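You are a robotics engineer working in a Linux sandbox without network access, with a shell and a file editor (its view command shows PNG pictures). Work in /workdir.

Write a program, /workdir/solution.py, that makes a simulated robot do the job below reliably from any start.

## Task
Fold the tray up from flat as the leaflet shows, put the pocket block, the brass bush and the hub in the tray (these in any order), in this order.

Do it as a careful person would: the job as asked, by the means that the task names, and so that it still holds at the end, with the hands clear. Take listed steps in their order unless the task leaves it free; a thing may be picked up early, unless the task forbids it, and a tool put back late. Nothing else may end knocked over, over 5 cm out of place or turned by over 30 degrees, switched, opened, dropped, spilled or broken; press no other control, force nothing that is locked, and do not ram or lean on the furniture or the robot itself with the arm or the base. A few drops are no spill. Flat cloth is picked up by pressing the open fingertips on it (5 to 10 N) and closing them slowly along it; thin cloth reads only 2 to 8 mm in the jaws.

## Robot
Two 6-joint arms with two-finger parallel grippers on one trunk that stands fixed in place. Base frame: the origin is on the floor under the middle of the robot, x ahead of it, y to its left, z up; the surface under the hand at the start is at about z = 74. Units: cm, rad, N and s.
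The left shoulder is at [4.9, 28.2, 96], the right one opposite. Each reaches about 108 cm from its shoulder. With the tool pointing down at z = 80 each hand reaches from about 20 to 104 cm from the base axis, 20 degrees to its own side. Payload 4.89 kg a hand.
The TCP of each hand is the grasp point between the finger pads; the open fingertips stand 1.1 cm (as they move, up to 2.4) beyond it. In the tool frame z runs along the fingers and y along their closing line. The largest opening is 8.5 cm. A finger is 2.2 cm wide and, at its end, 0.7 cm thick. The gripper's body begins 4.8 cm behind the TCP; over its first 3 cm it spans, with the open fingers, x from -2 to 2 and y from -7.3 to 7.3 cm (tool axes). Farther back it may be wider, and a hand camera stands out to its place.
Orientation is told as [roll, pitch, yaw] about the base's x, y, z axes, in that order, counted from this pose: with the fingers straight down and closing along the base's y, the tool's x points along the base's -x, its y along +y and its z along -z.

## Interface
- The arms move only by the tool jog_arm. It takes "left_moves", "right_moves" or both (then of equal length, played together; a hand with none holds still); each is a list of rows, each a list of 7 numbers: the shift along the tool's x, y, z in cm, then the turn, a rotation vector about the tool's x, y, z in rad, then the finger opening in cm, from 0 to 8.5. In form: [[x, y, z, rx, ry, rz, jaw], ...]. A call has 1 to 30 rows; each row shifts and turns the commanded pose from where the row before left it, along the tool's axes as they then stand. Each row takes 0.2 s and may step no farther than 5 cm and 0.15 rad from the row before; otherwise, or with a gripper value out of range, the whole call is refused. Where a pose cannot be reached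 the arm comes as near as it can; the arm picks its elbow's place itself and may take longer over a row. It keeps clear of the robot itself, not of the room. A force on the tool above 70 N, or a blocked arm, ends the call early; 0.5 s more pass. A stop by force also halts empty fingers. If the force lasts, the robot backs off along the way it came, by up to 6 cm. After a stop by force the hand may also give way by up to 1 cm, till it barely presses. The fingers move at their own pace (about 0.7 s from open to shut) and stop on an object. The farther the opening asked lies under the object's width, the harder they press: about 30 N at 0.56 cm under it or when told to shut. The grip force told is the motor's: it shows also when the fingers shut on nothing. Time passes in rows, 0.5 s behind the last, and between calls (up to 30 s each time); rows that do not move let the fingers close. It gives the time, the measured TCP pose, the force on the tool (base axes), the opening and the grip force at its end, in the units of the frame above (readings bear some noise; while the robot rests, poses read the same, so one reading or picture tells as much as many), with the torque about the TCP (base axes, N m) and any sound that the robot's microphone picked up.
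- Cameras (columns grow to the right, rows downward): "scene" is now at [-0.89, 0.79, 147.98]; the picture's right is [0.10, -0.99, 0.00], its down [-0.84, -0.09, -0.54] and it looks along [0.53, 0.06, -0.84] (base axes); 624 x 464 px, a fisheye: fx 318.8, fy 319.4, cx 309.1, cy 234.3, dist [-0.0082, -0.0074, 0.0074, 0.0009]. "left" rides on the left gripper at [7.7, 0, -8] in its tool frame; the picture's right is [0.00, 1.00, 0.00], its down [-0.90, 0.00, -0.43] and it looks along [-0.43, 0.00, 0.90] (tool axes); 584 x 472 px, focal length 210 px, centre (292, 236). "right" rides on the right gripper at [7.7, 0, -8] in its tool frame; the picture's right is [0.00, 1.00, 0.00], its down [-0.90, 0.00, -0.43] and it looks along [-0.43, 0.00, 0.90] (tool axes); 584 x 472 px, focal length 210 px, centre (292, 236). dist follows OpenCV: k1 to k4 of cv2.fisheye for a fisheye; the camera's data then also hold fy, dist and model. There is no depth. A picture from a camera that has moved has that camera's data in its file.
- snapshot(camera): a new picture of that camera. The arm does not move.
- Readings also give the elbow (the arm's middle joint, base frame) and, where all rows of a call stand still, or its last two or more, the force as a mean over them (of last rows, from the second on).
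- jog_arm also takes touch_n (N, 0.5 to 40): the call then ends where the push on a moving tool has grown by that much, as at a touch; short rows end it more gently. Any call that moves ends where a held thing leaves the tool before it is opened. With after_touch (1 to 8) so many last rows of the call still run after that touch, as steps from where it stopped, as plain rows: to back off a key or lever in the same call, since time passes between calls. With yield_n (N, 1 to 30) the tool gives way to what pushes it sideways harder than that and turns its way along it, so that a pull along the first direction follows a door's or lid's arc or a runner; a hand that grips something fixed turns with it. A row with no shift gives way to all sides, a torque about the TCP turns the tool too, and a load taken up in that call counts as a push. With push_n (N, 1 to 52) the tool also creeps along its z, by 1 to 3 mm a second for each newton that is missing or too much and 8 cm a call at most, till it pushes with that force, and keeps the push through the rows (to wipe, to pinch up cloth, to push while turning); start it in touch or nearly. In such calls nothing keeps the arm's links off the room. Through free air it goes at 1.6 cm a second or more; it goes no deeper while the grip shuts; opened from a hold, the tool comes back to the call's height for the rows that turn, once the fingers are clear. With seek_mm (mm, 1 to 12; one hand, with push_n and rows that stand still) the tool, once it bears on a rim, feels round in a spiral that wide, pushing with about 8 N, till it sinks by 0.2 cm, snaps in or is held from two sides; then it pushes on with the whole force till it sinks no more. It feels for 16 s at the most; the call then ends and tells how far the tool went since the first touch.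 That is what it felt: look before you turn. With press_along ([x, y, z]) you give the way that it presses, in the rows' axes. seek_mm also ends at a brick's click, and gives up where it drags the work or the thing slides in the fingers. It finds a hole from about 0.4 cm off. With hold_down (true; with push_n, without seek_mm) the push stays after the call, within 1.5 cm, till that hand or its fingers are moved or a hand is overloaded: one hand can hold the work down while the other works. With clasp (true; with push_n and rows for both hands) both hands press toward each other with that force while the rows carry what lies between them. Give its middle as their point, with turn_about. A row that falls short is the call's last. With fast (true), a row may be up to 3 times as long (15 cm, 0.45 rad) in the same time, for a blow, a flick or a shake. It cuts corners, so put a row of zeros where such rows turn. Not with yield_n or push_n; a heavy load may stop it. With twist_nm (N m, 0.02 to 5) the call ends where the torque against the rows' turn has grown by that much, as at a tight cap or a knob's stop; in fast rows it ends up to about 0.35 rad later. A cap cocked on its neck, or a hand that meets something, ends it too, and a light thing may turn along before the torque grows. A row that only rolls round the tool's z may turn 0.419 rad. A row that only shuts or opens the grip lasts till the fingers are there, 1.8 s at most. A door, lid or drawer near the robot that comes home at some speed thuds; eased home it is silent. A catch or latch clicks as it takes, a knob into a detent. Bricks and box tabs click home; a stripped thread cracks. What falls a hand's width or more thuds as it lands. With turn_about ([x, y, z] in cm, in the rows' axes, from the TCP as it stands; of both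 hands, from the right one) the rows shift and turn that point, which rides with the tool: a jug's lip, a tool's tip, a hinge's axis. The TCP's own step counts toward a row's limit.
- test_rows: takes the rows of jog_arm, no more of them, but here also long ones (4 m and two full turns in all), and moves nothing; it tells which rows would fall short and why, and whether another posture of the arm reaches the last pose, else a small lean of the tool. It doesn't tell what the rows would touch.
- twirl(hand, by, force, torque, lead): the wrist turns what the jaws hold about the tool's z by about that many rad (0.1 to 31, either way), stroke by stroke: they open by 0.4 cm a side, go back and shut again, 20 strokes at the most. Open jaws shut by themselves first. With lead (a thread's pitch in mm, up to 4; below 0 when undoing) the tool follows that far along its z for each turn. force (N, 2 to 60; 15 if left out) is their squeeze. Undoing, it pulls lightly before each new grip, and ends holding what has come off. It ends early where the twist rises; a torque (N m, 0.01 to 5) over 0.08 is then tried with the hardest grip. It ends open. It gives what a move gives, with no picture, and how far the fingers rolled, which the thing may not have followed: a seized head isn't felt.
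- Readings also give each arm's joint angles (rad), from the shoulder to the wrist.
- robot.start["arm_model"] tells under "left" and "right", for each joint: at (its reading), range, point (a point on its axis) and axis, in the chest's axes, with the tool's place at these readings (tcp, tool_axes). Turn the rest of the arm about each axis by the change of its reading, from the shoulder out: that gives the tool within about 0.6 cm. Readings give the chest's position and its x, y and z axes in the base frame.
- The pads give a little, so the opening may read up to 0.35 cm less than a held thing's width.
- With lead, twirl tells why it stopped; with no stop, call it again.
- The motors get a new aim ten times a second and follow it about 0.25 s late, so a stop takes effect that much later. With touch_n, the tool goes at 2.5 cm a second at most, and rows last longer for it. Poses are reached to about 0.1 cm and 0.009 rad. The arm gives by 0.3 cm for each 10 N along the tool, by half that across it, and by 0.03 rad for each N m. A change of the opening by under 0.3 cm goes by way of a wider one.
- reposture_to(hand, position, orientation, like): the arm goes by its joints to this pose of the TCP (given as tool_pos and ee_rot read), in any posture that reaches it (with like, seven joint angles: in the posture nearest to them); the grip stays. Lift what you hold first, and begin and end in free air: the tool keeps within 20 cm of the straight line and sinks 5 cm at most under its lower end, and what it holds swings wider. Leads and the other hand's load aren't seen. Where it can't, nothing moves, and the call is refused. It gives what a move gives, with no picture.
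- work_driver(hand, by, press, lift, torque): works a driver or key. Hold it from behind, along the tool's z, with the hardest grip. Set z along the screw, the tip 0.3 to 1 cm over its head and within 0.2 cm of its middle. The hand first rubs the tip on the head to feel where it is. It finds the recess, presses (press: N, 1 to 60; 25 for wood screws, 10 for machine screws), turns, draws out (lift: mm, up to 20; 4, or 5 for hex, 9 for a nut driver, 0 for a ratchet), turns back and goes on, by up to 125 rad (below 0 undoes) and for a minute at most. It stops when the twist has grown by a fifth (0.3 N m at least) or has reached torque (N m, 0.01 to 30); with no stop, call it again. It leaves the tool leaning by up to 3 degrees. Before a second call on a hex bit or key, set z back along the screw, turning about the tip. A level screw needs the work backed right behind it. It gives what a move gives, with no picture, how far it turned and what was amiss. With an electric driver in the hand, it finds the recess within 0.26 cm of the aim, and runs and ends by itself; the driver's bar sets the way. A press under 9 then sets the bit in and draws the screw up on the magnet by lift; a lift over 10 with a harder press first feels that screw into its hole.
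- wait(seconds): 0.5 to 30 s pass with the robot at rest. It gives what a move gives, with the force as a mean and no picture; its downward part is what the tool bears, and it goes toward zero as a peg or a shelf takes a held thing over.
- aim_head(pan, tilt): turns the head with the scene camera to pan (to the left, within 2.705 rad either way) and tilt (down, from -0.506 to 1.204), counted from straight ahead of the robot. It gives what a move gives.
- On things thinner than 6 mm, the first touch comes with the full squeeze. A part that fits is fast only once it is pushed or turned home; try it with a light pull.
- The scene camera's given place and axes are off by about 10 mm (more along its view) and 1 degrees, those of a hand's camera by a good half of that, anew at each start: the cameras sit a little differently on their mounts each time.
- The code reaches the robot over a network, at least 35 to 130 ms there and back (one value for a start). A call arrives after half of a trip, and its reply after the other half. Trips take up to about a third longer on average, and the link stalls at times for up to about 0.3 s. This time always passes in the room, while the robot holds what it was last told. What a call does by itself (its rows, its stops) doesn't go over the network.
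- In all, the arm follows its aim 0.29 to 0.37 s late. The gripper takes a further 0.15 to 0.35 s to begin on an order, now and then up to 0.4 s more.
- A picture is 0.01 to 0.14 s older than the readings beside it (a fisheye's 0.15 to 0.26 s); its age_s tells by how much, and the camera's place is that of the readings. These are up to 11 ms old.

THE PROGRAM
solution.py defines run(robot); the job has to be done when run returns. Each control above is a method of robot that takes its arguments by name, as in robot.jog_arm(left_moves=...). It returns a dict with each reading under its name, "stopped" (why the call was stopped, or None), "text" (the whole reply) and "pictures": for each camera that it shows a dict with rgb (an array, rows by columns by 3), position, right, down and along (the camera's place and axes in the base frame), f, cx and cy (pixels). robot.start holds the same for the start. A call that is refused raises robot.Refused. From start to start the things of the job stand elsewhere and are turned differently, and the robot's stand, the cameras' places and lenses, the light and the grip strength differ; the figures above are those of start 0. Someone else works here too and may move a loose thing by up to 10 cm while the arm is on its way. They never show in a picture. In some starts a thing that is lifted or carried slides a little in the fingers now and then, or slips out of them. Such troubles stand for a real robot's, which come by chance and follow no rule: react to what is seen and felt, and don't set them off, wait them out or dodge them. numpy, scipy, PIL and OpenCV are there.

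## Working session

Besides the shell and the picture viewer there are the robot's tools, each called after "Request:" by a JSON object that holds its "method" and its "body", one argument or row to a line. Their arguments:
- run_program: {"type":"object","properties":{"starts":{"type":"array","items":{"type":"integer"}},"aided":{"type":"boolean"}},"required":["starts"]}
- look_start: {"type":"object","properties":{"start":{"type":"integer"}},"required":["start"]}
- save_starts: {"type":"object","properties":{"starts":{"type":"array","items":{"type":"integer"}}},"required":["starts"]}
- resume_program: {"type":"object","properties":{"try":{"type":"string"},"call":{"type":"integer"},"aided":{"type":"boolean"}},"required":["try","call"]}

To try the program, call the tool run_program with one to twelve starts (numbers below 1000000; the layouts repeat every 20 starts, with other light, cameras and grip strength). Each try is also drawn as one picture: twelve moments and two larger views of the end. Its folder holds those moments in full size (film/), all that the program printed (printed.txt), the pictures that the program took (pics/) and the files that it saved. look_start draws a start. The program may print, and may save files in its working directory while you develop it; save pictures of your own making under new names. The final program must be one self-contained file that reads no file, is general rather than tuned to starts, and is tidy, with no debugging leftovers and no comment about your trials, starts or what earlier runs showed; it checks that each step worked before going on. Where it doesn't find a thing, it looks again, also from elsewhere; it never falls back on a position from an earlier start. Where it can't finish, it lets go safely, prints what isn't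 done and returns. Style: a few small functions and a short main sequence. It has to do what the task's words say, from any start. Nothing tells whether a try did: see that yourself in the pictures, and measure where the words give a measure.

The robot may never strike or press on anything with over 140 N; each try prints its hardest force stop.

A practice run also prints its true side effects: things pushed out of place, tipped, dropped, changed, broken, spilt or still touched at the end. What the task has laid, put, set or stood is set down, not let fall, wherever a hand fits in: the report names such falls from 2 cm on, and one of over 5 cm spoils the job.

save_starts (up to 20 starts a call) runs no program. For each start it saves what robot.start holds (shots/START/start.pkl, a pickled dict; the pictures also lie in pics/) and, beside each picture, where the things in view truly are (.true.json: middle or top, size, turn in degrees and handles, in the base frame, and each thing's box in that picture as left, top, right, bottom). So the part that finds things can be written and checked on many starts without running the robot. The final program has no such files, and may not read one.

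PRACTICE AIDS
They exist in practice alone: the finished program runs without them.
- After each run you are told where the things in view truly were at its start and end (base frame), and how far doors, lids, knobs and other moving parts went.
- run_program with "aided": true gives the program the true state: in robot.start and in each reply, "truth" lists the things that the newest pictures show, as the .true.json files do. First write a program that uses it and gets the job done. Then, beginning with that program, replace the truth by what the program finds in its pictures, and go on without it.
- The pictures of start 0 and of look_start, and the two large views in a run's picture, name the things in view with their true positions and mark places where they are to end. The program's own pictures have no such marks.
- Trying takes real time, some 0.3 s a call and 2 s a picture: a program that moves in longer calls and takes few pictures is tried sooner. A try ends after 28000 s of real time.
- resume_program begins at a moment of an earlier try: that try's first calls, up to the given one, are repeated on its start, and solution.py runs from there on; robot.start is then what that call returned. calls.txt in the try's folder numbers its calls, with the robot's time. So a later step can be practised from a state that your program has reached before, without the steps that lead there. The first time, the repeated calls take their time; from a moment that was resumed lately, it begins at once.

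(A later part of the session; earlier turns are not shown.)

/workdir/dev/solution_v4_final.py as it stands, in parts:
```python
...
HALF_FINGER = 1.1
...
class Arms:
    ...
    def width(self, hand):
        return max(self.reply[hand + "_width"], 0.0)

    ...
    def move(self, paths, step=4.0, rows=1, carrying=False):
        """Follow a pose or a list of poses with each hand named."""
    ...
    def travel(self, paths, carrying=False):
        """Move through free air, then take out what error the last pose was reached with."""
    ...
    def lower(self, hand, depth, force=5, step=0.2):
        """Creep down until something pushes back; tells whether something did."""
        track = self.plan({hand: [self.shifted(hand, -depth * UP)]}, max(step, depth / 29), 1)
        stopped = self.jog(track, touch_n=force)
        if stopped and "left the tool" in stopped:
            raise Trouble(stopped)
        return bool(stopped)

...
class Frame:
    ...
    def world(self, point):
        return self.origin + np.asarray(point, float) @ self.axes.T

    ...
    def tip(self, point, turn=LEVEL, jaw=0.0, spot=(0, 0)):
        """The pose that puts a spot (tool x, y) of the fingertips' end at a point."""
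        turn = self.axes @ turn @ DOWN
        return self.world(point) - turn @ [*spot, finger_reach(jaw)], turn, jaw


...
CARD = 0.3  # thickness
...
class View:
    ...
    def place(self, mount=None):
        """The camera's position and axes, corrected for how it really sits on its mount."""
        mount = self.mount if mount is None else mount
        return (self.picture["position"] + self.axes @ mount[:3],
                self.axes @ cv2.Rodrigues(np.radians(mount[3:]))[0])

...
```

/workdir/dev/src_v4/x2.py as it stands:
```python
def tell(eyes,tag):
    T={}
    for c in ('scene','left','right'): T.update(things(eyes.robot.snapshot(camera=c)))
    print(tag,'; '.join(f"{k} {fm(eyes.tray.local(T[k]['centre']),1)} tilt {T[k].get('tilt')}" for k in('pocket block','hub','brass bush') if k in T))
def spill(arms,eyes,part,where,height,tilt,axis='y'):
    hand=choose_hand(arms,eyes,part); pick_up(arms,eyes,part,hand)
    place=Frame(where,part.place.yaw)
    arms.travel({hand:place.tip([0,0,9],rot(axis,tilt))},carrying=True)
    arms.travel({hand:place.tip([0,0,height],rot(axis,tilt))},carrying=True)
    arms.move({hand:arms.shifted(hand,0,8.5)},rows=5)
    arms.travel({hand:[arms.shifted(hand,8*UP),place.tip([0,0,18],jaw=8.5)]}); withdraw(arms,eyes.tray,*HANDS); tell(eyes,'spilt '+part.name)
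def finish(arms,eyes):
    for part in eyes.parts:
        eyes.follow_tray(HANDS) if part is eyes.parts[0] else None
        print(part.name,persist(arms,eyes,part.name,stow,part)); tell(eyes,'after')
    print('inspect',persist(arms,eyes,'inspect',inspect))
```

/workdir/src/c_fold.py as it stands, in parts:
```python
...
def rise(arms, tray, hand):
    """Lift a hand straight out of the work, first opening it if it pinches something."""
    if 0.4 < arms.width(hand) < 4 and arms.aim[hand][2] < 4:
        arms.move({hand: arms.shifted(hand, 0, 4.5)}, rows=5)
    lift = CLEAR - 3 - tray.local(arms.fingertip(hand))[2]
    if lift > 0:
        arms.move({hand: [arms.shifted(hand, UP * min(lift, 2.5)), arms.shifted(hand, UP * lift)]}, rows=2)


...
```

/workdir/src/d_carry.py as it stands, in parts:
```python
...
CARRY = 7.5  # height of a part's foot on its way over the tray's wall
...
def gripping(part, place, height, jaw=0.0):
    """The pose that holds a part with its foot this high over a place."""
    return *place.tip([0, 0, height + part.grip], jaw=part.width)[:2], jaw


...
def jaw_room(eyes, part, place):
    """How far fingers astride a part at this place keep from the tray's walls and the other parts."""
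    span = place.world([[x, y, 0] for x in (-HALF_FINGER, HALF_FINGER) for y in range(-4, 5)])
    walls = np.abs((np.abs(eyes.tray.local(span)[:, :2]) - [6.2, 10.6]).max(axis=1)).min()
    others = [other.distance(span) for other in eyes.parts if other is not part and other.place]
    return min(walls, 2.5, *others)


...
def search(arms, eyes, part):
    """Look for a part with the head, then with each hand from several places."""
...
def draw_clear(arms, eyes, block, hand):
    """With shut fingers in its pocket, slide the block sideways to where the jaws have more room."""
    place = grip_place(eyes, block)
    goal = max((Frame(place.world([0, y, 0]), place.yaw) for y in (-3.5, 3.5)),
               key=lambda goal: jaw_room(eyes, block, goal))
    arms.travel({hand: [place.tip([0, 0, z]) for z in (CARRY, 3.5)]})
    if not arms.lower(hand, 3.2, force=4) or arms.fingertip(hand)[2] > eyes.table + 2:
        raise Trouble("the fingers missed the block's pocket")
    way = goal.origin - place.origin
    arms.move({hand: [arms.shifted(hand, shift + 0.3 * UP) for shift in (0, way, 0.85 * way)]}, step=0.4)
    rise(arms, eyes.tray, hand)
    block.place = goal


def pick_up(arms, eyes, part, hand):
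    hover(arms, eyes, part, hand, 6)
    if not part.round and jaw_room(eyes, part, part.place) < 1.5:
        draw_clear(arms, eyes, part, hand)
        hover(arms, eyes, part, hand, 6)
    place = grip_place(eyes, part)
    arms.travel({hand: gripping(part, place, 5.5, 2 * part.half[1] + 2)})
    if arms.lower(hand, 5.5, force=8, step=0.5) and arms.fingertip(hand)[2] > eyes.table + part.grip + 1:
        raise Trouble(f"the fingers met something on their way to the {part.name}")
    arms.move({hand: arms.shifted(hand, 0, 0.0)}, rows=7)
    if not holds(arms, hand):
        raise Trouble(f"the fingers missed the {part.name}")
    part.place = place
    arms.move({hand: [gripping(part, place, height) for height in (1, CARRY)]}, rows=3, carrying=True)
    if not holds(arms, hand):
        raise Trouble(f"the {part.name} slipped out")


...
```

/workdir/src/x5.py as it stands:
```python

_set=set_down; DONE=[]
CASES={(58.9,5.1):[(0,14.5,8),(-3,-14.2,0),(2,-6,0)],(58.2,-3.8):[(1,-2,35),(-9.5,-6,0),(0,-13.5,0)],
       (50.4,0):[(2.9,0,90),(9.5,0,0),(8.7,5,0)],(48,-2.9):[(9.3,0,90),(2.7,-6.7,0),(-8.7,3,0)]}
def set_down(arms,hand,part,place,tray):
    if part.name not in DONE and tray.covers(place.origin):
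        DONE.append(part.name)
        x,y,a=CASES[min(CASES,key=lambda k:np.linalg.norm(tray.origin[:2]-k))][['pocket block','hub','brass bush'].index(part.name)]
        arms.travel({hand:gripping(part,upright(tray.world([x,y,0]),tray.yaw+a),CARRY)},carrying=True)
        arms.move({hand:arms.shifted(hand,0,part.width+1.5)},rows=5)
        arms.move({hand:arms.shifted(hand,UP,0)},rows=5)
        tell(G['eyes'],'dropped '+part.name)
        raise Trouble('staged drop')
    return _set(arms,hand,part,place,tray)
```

Request:
{"method": "run_program", "body": {
  "starts": [102,104,106,111],
  "aided": true
}}

```text
start 102: the program ran to its end; ended at 745 s after 393 calls; force stops 0; side effects: ds bush was dropped, not set down; brass bush was let fall 7 cm into its place; picture: runs/055_start102/film.png
truly, at the start (base frame, cm): tray middle [58.9, 5.1, 74.1], turned -115.0 degrees; pocket block middle [59.9, 41.1, 75.1], turned 36.0 degrees; tray inside top [59.3, 5.0, 74.3], turned -115.0 degrees; brass bush middle [66.8, -32.1, 75.6], turned 154.0 degrees; hub middle [67.7, -23.1, 75.3], turned 56.0 degrees; tray left inner wall middle [67.0, 22.5, 74.1], turned to 0.0 degrees (shut 90.0, open 0.0); tray left wall top middle [65.8, 19.9, 74.1], turned to 0.0 degrees (shut 90.0, open 0.0); tray left outer wall middle [64.6, 17.3, 74.1], turned to 0.0 degrees (shut 90.0, open 0.0); tray left back ear middle [72.3, 13.5, 74.1], turned to 0.0 degrees (shut 90.0, open 0.0); tray left front ear middle [56.7, 20.7, 74.1], turned to 0.0 degrees (shut 90.0, open 0.0); tray right back ear middle [61.1, -10.4, 74.1], turned to 0.0 degrees (shut 90.0, open 0.0); tray leaflet middle [88.2, -10.4, 87.3], turned -75.0 degrees; tray right inner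 wall middle [50.8, -12.2, 74.1], turned to 0.0 degrees (shut 90.0, open 0.0); sticky notes middle [95.0, -41.0, 74.5], turned -76.0 degrees; tray right wall top middle [52.0, -9.6, 74.1], turned to 0.0 degrees (shut 90.0, open 0.0); tray back wall middle [66.8, 1.5, 74.1], turned to 0.0 degrees (shut 90.0, open 0.0)
truly, at the end (base frame, cm): tray middle [58.5, 3.8, 74.1], turned -114.0 degrees; pocket block middle [60.3, 7.8, 75.4], turned -23.0 degrees; tray inside top [58.9, 3.6, 74.3], turned -114.0 degrees; brass bush middle [58.1, -2.6, 75.9], turned 150.0 degrees; hub middle [54.8, 0.7, 75.6], turned -41.0 degrees; tray right wall top middle [54.3, -5.8, 79.2], turned to 92.7 degrees (shut 90.0, open 0.0); tray right back ear middle [57.6, -7.3, 76.7], turned to 89.5 degrees (shut 90.0, open 0.0); tray right outer wall middle [54.2, -6.1, 76.7], turned to 89.4 degrees (shut 90.0, open 0.0); tray right inner wall middle [54.4, -5.5, 76.7], turned to 86.5 degrees (shut 90.0, open 0.0); tray left wall top middle [62.7, 13.5, 79.2], turned to 94.3 degrees (shut 90.0, open 0.0); tray right front ear middle [51.1, -4.4, 76.6], turned to 89.5 degrees (shut 90.0, open 0.0); tray left outer wall middle [62.8, 13.8, 76.7], turned to 89.4 degrees (shut 90.0, open 0.0); tray left inner wall middle [62.6, 13.1, 76.7], turned to 84.9 degrees (shut 90.0, open 0.0); tray left back ear middle [66.0, 12.0, 76.7], turned to 89.5 degrees (shut 90.0, open 0.0); tray front wall middle [52.8, 6.3, 76.7], turned to 88.9 degrees (shut 90.0, open 0.0); tray back wall middle [64.3, 1.3, 76.7], turned to 87.2 degrees (shut 90.0, open 0.0)
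truly, parts that move: tray left inner wall turns from 90 (shut) to 0 (open) degrees: 0 at the start, 0 to 99 on the way, 84.9 at the end; tray left wall top turns from 90 (shut) to 0 (open) degrees: 0 at the start, 0 to 99 on the way, 94.3 at the end; tray left outer wall turns from 90 (shut) to 0 (open) degrees: 0 at the start, -0.1 to 90.5 on the way, 89.4 at the end; tray left back ear turns from 90 (shut) to 0 (open) degrees: 0 at the start, 0 to 152.2 on the way, 89.5 at the end; tray left front ear turns from 90 (shut) to 0 (open) degrees: 0 at the start, -3.9 to 149.9 on the way, 89.5 at the end; tray right back ear turns from 90 (shut) to 0 (open) degrees: 0 at the start, 0 to 148.7 on the way, 89.5 at the end; tray right inner wall turns from 90 (shut) to 0 (open) degrees: 0 at the start, 0 to 104.8 on the way, 86.5 at the end; tray right wall top turns from 90 (shut) to 0 (open) degrees: 0 at the start, 0 to 98.4 on the way, 92.7 at the end
dropped pocket block pocket block -0.1 14.6 1.1 tilt 0; hub 20.1 -21.3 1.3 tilt 0; brass bush 23.2 -29.8 1.6 tilt 0
put the pocket block in the tray: staged drop
dropped hub pocket block 0.0 4.4 1.4 tilt 0; hub -2.9 -14.2 1.3 tilt 0; brass bush 22.0 -29.5 1.6 tilt 0
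put the hub in the tray: staged drop
dropped brass bush pocket block -0.0 4.4 1.4 tilt 0; hub -2.2 -4.3 1.6 tilt 0; brass bush 2.2 -6.0 1.9 tilt 0
put the brass bush in the tray: staged drop
put the brass bush in the tray: the fingers met something on their way to the brass bush
put the brass bush in the tray: the fingers met something on their way to the brass bush
put the brass bush in the tray: the fingers met something on their way to the brass bush
The tray is folded and filled.

start 104: the program ran to its end; ended at 731 s after 370 calls; force stops 0; side effects: none; picture: runs/055_start104/film.png
truly, at the start (base frame, cm): tray middle [58.2, -3.8, 74.1], turned -88.0 degrees; pocket block middle [58.0, 29.7, 75.1], turned -92.0 degrees; tray inside top [58.6, -3.7, 74.3], turned -88.0 degrees; brass bush middle [41.8, -29.3, 75.6], turned 44.0 degrees; hub middle [53.8, -32.4, 75.3], turned -133.0 degrees; tray left back ear middle [66.2, 9.8, 74.1], turned to 0.0 degrees (shut 90.0, open 0.0); tray left wall top middle [57.5, 12.5, 74.1], turned to 0.0 degrees (shut 90.0, open 0.0); tray left inner wall middle [57.4, 15.3, 74.1], turned to 0.0 degrees (shut 90.0, open 0.0); tray left outer wall middle [57.7, 9.6, 74.1], turned to 0.0 degrees (shut 90.0, open 0.0); tray leaflet middle [83.0, -5.7, 87.3], turned -85.0 degrees; tray back wall middle [66.9, -3.4, 74.1], turned to 0.0 degrees (shut 90.0, open 0.0); tray left front ear middle [49.1, 9.1, 74.1], turned to 0.0 degrees (shut 90.0, open 0.0); tray right inner wall middle [59.0, -22.9, 74.1], turned to 0.0 degrees (shut 90.0, open 0.0); tray right wall top middle [58.9, -20.0, 74.1], turned to 0.0 degrees (shut 90.0, open 0.0); tray right front ear middle [50.2, -17.3, 74.1],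 turned to 0.0 degrees (shut 90.0, open 0.0); tray front wall middle [49.5, -4.1, 74.1], turned to 0.0 degrees (shut 90.0, open 0.0)
truly, at the end (base frame, cm): tray middle [58.0, -3.7, 74.1], turned -87.0 degrees; pocket block middle [57.9, 0.6, 75.4], turned -177.0 degrees; tray inside top [58.4, -3.7, 74.3], turned -87.0 degrees; brass bush middle [61.0, -7.8, 75.9], turned 146.0 degrees; hub middle [56.0, -8.2, 75.6], turned -138.0 degrees; tray left wall top middle [57.4, 6.8, 79.2], turned to 90.4 degrees (shut 90.0, open 0.0); tray right wall top middle [58.5, -14.2, 79.2], turned to 93.1 degrees (shut 90.0, open 0.0); tray right front ear middle [55.1, -14.4, 76.6], turned to 89.5 degrees (shut 90.0, open 0.0); tray left outer wall middle [57.4, 7.2, 76.7], turned to 89.4 degrees (shut 90.0, open 0.0); tray right outer wall middle [58.5, -14.5, 76.7], turned to 89.4 degrees (shut 90.0, open 0.0); tray left inner wall middle [57.5, 6.4, 76.7], turned to 88.8 degrees (shut 90.0, open 0.0); tray right inner wall middle [58.5, -13.8, 76.7], turned to 86.1 degrees (shut 90.0, open 0.0); tray left back ear middle [61.0, 7.0, 76.7], turned to 89.5 degrees (shut 90.0, open 0.0); tray right back ear middle [62.1, -14.0, 76.7], turned to 89.5 degrees (shut 90.0, open 0.0); tray front wall middle [51.8, -4.0, 76.7], turned to 89.5 degrees (shut 90.0, open 0.0); duct tape middle [79.0, 53.0, 76.4], turned -90.0 degrees
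truly, parts that move: tray left back ear turns from 90 (shut) to 0 (open) degrees: 0 at the start, 0 to 149.9 on the way, 89.5 at the end; tray left wall top turns from 90 (shut) to 0 (open) degrees: 0 at the start, 0 to 98.8 on the way, 90.4 at the end; tray left inner wall turns from 90 (shut) to 0 (open) degrees: 0 at the start, 0 to 108.5 on the way, 88.8 at the end; tray left outer wall turns from 90 (shut) to 0 (open) degrees: 0 at the start, -0.2 to 90.5 on the way, 89.4 at the end; tray back wall turns from 90 (shut) to 0 (open) degrees: 0 at the start, 0 to 132.5 on the way, 86.9 at the end; tray left front ear turns from 90 (shut) to 0 (open) degrees: 0 at the start, -1.2 to 149 on the way, 89.5 at the end; tray right inner wall turns from 90 (shut) to 0 (open) degrees: 0 at the start, 0 to 99.4 on the way, 86.1 at the end; tray right wall top turns from 90 (shut) to 0 (open) degrees: 0 at the start, 0 to 98.6 on the way, 93.1 at the end
dropped pocket block pocket block 1.0 -1.8 1.4 tilt 0; hub -5.6 -28.4 1.3 tilt 0; brass bush -17.4 -24.7 1.6 tilt 0
put the pocket block in the tray: staged drop
dropped hub pocket block 0.1 4.3 1.4 tilt 0; hub -9.3 -6.0 1.3 tilt 0; brass bush -17.5 -24.8 1.6 tilt 0
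put the hub in the tray: staged drop
dropped brass bush pocket block 0.1 4.4 1.4 tilt 0; hub -2.3 -4.3 1.6 tilt 0; brass bush 0.1 -13.3 1.6 tilt 0
put the brass bush in the tray: staged drop
The tray is folded and filled.

start 106: the program ran to its end; ended at 765 s after 399 calls; force stops 0; side effects: none; picture: runs/055_start106/film.png
truly, at the start (base frame, cm): tray middle [50.4, 0.0, 74.1], turned 93.0 degrees; pocket block middle [49.5, 51.4, 75.1], turned -44.0 degrees; tray inside top [50.0, 0.0, 74.3], turned 93.0 degrees; brass bush middle [61.7, -29.1, 75.6], turned -80.0 degrees; hub middle [80.9, -21.7, 75.3], turned 52.0 degrees; tray right wall top middle [49.6, 16.3, 74.1], turned to 0.0 degrees (shut 90.0, open 0.0); tray right inner wall middle [49.4, 19.1, 74.1], turned to 0.0 degrees (shut 90.0, open 0.0); tray right outer wall middle [49.7, 13.4, 74.1], turned to 0.0 degrees (shut 90.0, open 0.0); tray right front ear middle [58.3, 13.6, 74.1], turned to 0.0 degrees (shut 90.0, open 0.0); tray right back ear middle [41.2, 12.8, 74.1], turned to 0.0 degrees (shut 90.0, open 0.0); tray front wall middle [59.1, 0.5, 74.1], turned to 0.0 degrees (shut 90.0, open 0.0); tray back wall middle [41.7, -0.4, 74.1], turned to 0.0 degrees (shut 90.0, open 0.0); tray left inner wall middle [51.3, -19.1, 74.1], turned to 0.0 degrees (shut 90.0, open 0.0); tray left front ear middle [59.6, -12.7, 74.1], turned to 0.0 degrees (shut 90.0, open 0.0); tray left wall top middle [51.2, -16.2, 74.1], turned to 0.0 degrees (shut 90.0, open 0.0); tray left outer wall middle [51.0, -13.3, 74.1], turned to 0.0 degrees (shut 90.0, open 0.0)
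truly, at the end (base frame, cm): tray middle [49.0, 0.0, 74.1], turned 94.0 degrees; pocket block middle [48.7, 4.2, 75.4], turned 3.0 degrees; tray inside top [48.6, -0.1, 74.3], turned 94.0 degrees; brass bush middle [52.2, -4.2, 75.9], turned -72.0 degrees; hub middle [47.2, -4.6, 75.6], turned 43.0 degrees; tray right wall top middle [48.3, 10.5, 79.2], turned to 90.3 degrees (shut 90.0, open 0.0); tray left wall top middle [49.7, -10.5, 79.2], turned to 93.3 degrees (shut 90.0, open 0.0); tray right outer wall middle [48.3, 10.8, 76.7], turned to 89.4 degrees (shut 90.0, open 0.0); tray left outer wall middle [49.7, -10.9, 76.7], turned to 89.5 degrees (shut 90.0, open 0.0); tray left back ear middle [46.2, -10.8, 76.6], turned to 89.5 degrees (shut 90.0, open 0.0); tray right inner wall middle [48.3, 10.1, 76.7], turned to 88.9 degrees (shut 90.0, open 0.0); tray left inner wall middle [49.7, -10.2, 76.7], turned to 85.9 degrees (shut 90.0, open 0.0); tray front wall middle [55.1, 0.4, 76.7], turned to 91.5 degrees (shut 90.0, open 0.0); tray back wall middle [42.8, -0.5, 76.7], turned to 88.5 degrees (shut 90.0, open 0.0)
truly, parts that move: tray right wall top turns from 90 (shut) to 0 (open) degrees: 0 at the start, 0 to 98.6 on the way, 90.3 at the end; tray right inner wall turns from 90 (shut) to 0 (open) degrees: 0 at the start, 0 to 100.4 on the way, 88.9 at the end; tray right outer wall turns from 90 (shut) to 0 (open) degrees: 0 at the start, -0.2 to 90.6 on the way, 89.4 at the end; tray right front ear turns from 90 (shut) to 0 (open) degrees: 0 at the start, -2.2 to 151.2 on the way, 89.5 at the end; tray right back ear turns from 90 (shut) to 0 (open) degrees: 0 at the start, 0 to 150.8 on the way, 89.5 at the end; tray front wall turns from 90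 (shut) to 0 (open) degrees: 0 at the start, 0 to 135.4 on the way, 91.5 at the end; tray back wall turns from 90 (shut) to 0 (open) degrees: 0 at the start, 0 to 132.6 on the way, 88.5 at the end; tray left inner wall turns from 90 (shut) to 0 (open) degrees: 0 at the start, 0 to 98.4 on the way, 85.9 at the end
dropped pocket block pocket block 2.9 0.0 1.4 tilt 0; hub 29.4 -23.0 1.3 tilt 0; brass bush 9.9 -29.4 1.6 tilt 0
put the pocket block in the tray: staged drop
put the pocket block in the tray: the fingers missed the block's pocket
dropped hub pocket block -0.1 4.3 1.4 tilt 0; hub 9.6 0.1 1.3 tilt 0; brass bush 10.8 -29.7 1.6 tilt 0
put the hub in the tray: staged drop
dropped brass bush pocket block -0.1 4.3 1.4 tilt 0; hub -2.2 -4.4 1.6 tilt 0; brass bush 8.5 5.2 1.6 tilt 0
put the brass bush in the tray: staged drop
The tray is folded and filled.

start 111: the program ran to its end; ended at 775 s after 397 calls; force stops 0; side effects: none; picture: runs/055_start111/film.png
truly, at the start (base frame, cm): tray middle [48.0, -2.9, 74.1], turned 105.0 degrees; pocket block middle [65.2, 29.4, 75.1], turned 28.0 degrees; tray inside top [47.7, -3.0, 74.3], turned 105.0 degrees; brass bush middle [68.8, -19.7, 75.6], turned -12.0 degrees; hub middle [64.7, -27.8, 75.3], turned -60.0 degrees; tray left inner wall middle [53.0, -21.4, 74.1], turned to 0.0 degrees (shut 90.0, open 0.0); tray left wall top middle [52.2, -18.6, 74.1], turned to 0.0 degrees (shut 90.0, open 0.0); tray left outer wall middle [51.5, -15.9, 74.1], turned to 0.0 degrees (shut 90.0, open 0.0); tray left front ear middle [59.7, -13.4, 74.1], turned to 0.0 degrees (shut 90.0, open 0.0); tray left back ear middle [43.2, -17.9, 74.1], turned to 0.0 degrees (shut 90.0, open 0.0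); tray right front ear middle [52.9, 12.1, 74.1], turned to 0.0 degrees (shut 90.0, open 0.0); tray leaflet middle [84.2, -12.3, 87.3], turned -88.0 degrees; tray front wall middle [56.5, -0.7, 74.1], turned to 0.0 degrees (shut 90.0, open 0.0); tray right inner wall middle [43.1, 15.6, 74.1], turned to 0.0 degrees (shut 90.0, open 0.0); tray right wall top middle [43.8, 12.8, 74.1], turned to 0.0 degrees (shut 90.0, open 0.0); duct tape middle [84.0, 53.0, 76.4], turned -90.0 degrees
truly, at the end (base frame, cm): tray middle [58.9, -22.6, 76.0], turned -162.0 degrees; pocket block middle [59.2, 0.1, 75.1], turned -78.0 degrees; tray inside top [59.0, -22.9, 76.2], turned -162.0 degrees; hub middle [64.7, -27.8, 75.3], turned -60.0 degrees; tray right wall top middle [48.2, -25.7, 79.6], turned to 88.7 degrees (shut 90.0, open 0.0); tray back wall middle [60.4, -28.5, 78.9], turned to 86.9 degrees (shut 90.0, open 0.0); tray right outer wall middle [48.3, -25.8, 77.0], turned to 89.4 degrees (shut 90.0, open 0.0); tray front wall middle [56.7, -16.5, 78.2], turned to 86.2 degrees (shut 90.0, open 0.0); tray left wall top middle [68.1, -19.3, 82.6], turned to 93.1 degrees (shut 90.0, open 0.0); tray left inner wall middle [68.1, -19.5, 80.1], turned to 86.1 degrees (shut 90.0, open 0.0); tray left outer wall middle [68.8, -19.3, 80.2], turned to 89.4 degrees (shut 90.0, open 0.0); duct tape middle [84.0, 53.0, 76.4], turned -90.0 degrees
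truly, parts that move: tray left inner wall turns from 90 (shut) to 0 (open) degrees: 0 at the start, 0 to 106.8 on the way, 86.1 at the end; tray left wall top turns from 90 (shut) to 0 (open) degrees: 0 at the start, 0 to 98.6 on the way, 93.1 at the end; tray left outer wall turns from 90 (shut) to 0 (open) degrees: 0 at the start, -0.2 to 90.5 on the way, 89.4 at the end; tray left front ear turns from 90 (shut) to 0 (open) degrees: 0 at the start, -0.1 to 151.3 on the way, 89.5 at the end; tray left back ear turns from 90 (shut) to 0 (open) degrees: 0 at the start, -1.1 to 149.7 on the way, 89.5 at the end; tray right front ear turns from 90 (shut) to 0 (open) degrees: 0 at the start, -0.1 to 152.4 on the way, 89.5 at the end; tray front wall turns from 90 (shut) to 0 (open) degrees: 0 at the start, 0 to 134.1 on the way, 86.2 at the end; tray right inner wall turns from 90 (shut) to 0 (open) degrees: 0 at the start, 0 to 108.7 on the way, 90.5 at the end
dropped pocket block pocket block 9.0 0.3 1.1 tilt 0; hub 9.2 -28.1 1.3 tilt 0; brass bush 15.4 -21.4 1.6 tilt 0
put the pocket block in the tray: staged drop
put the pocket block in the tray: the fingers missed the block's pocket
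put the pocket block in the tray: the tray cannot be made out
put the pocket block in the tray: the tray cannot be made out
put the hub in the tray: the fingers met something on their way to the hub
put the hub in the tray: the tray cannot be made out
put the hub in the tray: the tray cannot be made out
put the hub in the tray: the tray cannot be made out
put the brass bush in the tray: the brass bush is nowhere to be seen
put the brass bush in the tray: the tray cannot be made out
put the brass bush in the tray: the tray cannot be made out
put the brass bush in the tray: the tray cannot be made out
check the filled tray: the tray cannot be made out
check the filled tray: the tray cannot be made out
check the filled tray: the tray cannot be made out
check the filled tray: the tray cannot be made out
Not done: put the pocket block in the tray; put the hub in the tray; put the brass bush in the tray; check the filled tray
```

```bash
cd /workdir && grep -n "draw_clear" runs/055_start111/trace.txt | head -1; sed -n "$(( $(grep -n draw_clear runs/055_start111/trace.txt | head -1 | cut -d: -f1) - 6 )),+26p" runs/055_start111/trace.txt | cut -c1-135; echo; grep -B1 -A1 "draw_clear" runs/055_start106/trace.txt | cut -c1-135;  grep "draw_clear" runs/055_start102/trace.txt | cut -c1-135
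```

```text
261:285 628s stow/carry/pick_up/draw_clear |R c 9.18 0.42 3.49 t 9.04 0.41 3.74 F -3 0 7 w 0.62/23  
279 SEE follow_tray q 1.00 at 48.1 -3.4 15.9 err 0.06 0.00 w+=87/86 w-=88/87 e+-=88/90 e--=87/90 e++=89/90 e-+=86/90 o-=91/89 t-=90/93 
280 621s stow/choose_hand |L c 11.72 34.09 21.99 t 11.71 34.09 21.94 F 0 -0 0 w 8.46/0  
281 623s stow/carry/pick_up/hover |R c 9.55 0.05 12.53 t 9.41 0.07 12.67 F -0 -0 0 w 8.49/0  
282 PART pocket block True fits 0.84 57.2 -0.4 err 0.51 0.11 yaw 5 z 75.1 tilt 0
283 626s stow/carry/pick_up/hover |R c 9.63 0.38 7.53 t 9.70 0.31 7.50 F 0 -0 0 w 8.49/0  
284 PART pocket block True fits 0.94 56.8 -0.5 err 0.07 0.02 yaw 0 z 75.1 tilt 0
285 628s stow/carry/pick_up/draw_clear |R c 9.18 0.42 3.49 t 9.04 0.41 3.74 F -3 0 7 w 0.62/23  
286 630s stow/carry/pick_up/draw_clear/lower |R c 9.05 0.41 0.55 t 9.04 0.43 3.92 F -1 -0 6 w 0.34/20 STOP stopped in row 3 (right hand
287 631s let_go/rise |R c 9.04 0.43 12.00 t 9.05 0.35 11.76 F 0 0 -1 w 0.29/20  
288 633s withdraw/rise |R c 9.04 0.43 12.24 t 9.07 0.46 12.04 F 1 -0 -1 w 0.29/20  
289 636s withdraw |L c 3.00 12.00 15.00 t 2.98 11.99 14.89 F 0 0 0 w 0.04/18 |R c 3.00 -12.00 15.00 t 3.06 -11.96 14.71 F 1 0 -0 w 0.29
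291 SEE follow_tray q 0.00 at 48.1 -3.4 15.9 err -8.44 16.40 w-=90/86 w+=90/87 e-+=86/90 e--=0/90 o+=90/89 t+=90/93 i+=90/86 o-=0/89 t-
291 SEE follow_tray q 0.00 at 48.1 -3.4 15.9 err -8.44 16.40 w-=88/86 w+=87/87 e-+=86/90 e--=87/90 o+=90/89 t+=90/93 i+=90/86 o-=91/89 
291 SEE follow_tray q 0.35 at 51.4 -28.2 17.2 err -5.09 -8.38 w-=88/86 w+=87/87 e-+=86/90 e--=87/90 o+=90/89 t+=90/93 i+=90/86 o-=91/89
291 SEE follow_tray q 0.55 at 51.3 -28.3 17.1 err -5.16 -8.46 w-=89/86 w+=10/87 e-+=86/90 e--=87/90 o+=56/89 t+=53/93 i+=21/86 o-=91/89
292 SEE follow_tray q 0.54 at 54.6 -27.2 16.9 err -1.88 -7.53 w-=5/86 w+=39/87 e-+=57/90 e--=-0/90 o+=58/89 t+=30/93 i+=10/86 o-=91/89 
293 641s withdraw |L c 3.00 12.00 15.00 t 3.01 11.99 15.07 F 0 -1 -1 w 0.04/18 |R c 3.00 -12.00 15.00 t 3.06 -11.94 14.97 F 1 1 1 w 0.2
295 SEE follow_tray q 0.00 at 48.1 -3.4 15.9 err -8.44 16.30 w-=90/86 w+=90/87 e--=0/90 o+=90/89 t+=90/93 i+=90/86 o-=0/89 t-=0/89 i-=0
295 SEE follow_tray q 0.00 at 48.1 -3.4 15.9 err -8.44 16.30 w-=88/86 w+=87/87 e--=87/90 o+=90/89 t+=90/93 i+=90/86 o-=91/89 t-=90/89 i
295 SEE follow_tray q 0.35 at 51.4 -28.5 17.3 err -5.07 -8.82 w-=88/86 w+=87/87 e--=87/90 o+=90/89 t+=90/93 i+=90/86 o-=91/89 t-=90/89 
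295 SEE follow_tray q 0.54 at 51.4 -28.5 17.2 err -5.05 -8.82 w-=88/86 w+=13/87 e--=87/90 o+=51/89 t+=49/93 i+=23/86 o-=91/89 t-=90/89 
296 SEE follow_tray q 0.55 at 54.6 -27.6 17.0 err -1.87 -7.86 w-=5/86 w+=39/87 e--=-0/90 o+=53/89 t+=33/93 i+=11/86 o-=91/89 t-=90/89 i
297 647s stow/choose_hand |L c 11.72 34.09 22.00 t 11.71 34.10 21.99 F 0 1 -1 w 8.52/0  
298 649s stow/carry/pick_up/hover |R c 9.30 -27.85 13.46 t 9.22 -28.00 13.64 F -0 -1 -0 w 8.50/0  
299 PART hub True fits 0.61 64.9 -28.0 err 0.24 -0.24 yaw 80 z 75.3 tilt 0
300 650s stow/carry/pick_up/hover |R c 9.49 -28.32 8.46 t 9.59 -28.30 8.36 F 1 0 0 w 8.50/0  
301 PART hub True fits 0.63 0.47 65.0 -28.2 err 0.34 -0.36 yaw 79 z 75.3 tilt 0

276 PART pocket block True fits 0.96 53.3 -0.2 err -0.00 -0.23 yaw -0 z 75.4 tilt 0
277 578s stow/carry/pick_up/draw_clear |R c 2.87 -0.09 3.50 t 3.62 0.18 4.58 F 9 -0 28 w 0.00/29  
278 579s stow/carry/pick_up/draw_clear |R c 2.87 -0.09 3.50 t 3.62 0.18 4.55 F 19 2 47 w 0.00/28  
279 580s stow/carry/pick_up/draw_clear/lower |R c 3.50 0.16 1.35 t 3.55 0.17 4.60 F -2 -0 2 w 0.00/28 STOP stopped in row 3 (right hand
280 582s let_go/rise |R c 3.55 0.17 12.00 t 3.91 0.10 12.11 F -0 0 -0 w 0.00/28  
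--
288 PART pocket block True fits 0.95 52.1 -0.2 err 0.12 -0.17 yaw -1 z 75.4 tilt 0
289 595s stow/carry/pick_up/draw_clear |L c 2.68 -0.06 3.50 t 2.42 -0.03 3.76 F 0 1 0 w 0.00/28  
290 598s stow/carry/pick_up/draw_clear/lower |L c 2.42 -0.03 0.56 t 2.69 -0.03 1.49 F -0 -1 0 w 0.00/28 STOP stopped in row 14 (left ha
291 601s stow/carry/pick_up/draw_clear |L c -0.28 0.01 1.79 t -0.28 -0.09 1.77 F -1 -0 -1 w 0.00/28  
292 603s stow/carry/pick_up/draw_clear/rise |L c -0.28 0.01 12.02 t -0.03 -0.30 12.16 F 0 -1 -1 w 0.00/29  
293 604s stow/carry/pick_up/hover |L c -0.82 -0.01 12.54 t -0.79 -0.24 12.71 F -0 -0 -0 w 8.51/1  
271 566s stow/carry/pick_up/draw_clear |L c 0.05 14.72 3.50 t 0.00 14.80 3.45 F 1 0 -1 w 0.03/24  
272 569s stow/carry/pick_up/draw_clear/lower |L c 0.01 14.82 0.25 t 0.04 14.70 1.67 F 0 -1 1 w 0.03/25 STOP stopped in row 12 (left han
273 572s stow/carry/pick_up/draw_clear |L c -0.07 17.67 1.97 t -0.08 17.75 1.91 F -0 0 0 w 0.03/24  
274 573s stow/carry/pick_up/draw_clear/rise |L c -0.07 17.67 12.06 t -0.21 17.67 12.07 F -0 0 -0 w 0.03/25  
```

```bash
cd /workdir && python3 - <<'EOF'
import glob,re,collections
c=collections.Counter()
for f in glob.glob('runs/04[2349]*/trace.txt')+glob.glob('runs/05[45]*/trace.txt'):
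    for l in open(f):
        if re.search(r'(rise|withdraw|fold_ear|fold_wall|stand_flap|seat_flap|crease_flap) \|',l):
            for w in re.findall(r'\|[LRlr] c [^|]*? w (\S+)/',l):
                if float(w)<1: c[round(float(w)/0.05)*0.05]+=1
print(sorted((round(k,2),v) for k,v in c.items()))
def sub(p,old,new):
    s=open(p).read(); assert s.count(old)==1,(p,old,s.count(old)); open(p,'w').write(s.replace(old,new))
sub('src/c_fold.py',"if 0.4 < arms.width(hand) < 4 and","if CARD / 2 < arms.width(hand) < 4 and")
p='src/d_carry.py'
sub(p,"""    arms.travel({hand: [place.tip([0, 0, z]) for z in (CARRY, 3.5)]})
""","""    arms.move({hand: place.tip([0, 0, CARRY])}, rows=7)
    arms.travel({hand: place.tip([0, 0, 6])})
""")
sub(p,"if not arms.lower(hand, 3.2, force=4) or","if not arms.lower(hand, 5.7, force=4) or")
sub(p,"""    span = place.world([[x, y, 0] for x in (-HALF_FINGER, HALF_FINGER) for y in range(-4, 5)])
""","""    span = place.world([[x, y * (part.width / 2 + 1.6), 0]
                        for x in (-HALF_FINGER, HALF_FINGER) for y in np.linspace(-1, 1, 9)])
""")
sub(p,"""    arms.travel({hand: gripping(part, place, 5.5, 2 * part.half[1] + 2)})
""","""    jaw = 2 * part.half[1] + 2 if jaw_room(eyes, part, place) > 2.2 else part.width + 1.2
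    arms.travel({hand: [gripping(part, place, height, jaw) for height in (6, 5.75, 5.5)]})
""")
s=open('src/x5.py').read().replace("(48,-2.9):[","(42.3,.5):[(-2.9,-4,90),(-2.8,6,0),(3.6,-7.5,0)],(48,-2.9):[")
open('src/x5.py','w').write(s)
EOF
grep -n "if .*width(hand) <" src/*.py | head; dev/build.sh z_log.py x2.py x5.py
```

```text
[(0.0, 4287), (0.05, 331), (0.3, 4)]
src/c_fold.py:25:    if CARD / 2 < arms.width(hand) < 4 and arms.aim[hand][2] < 4:
1332 ../solution.py
```

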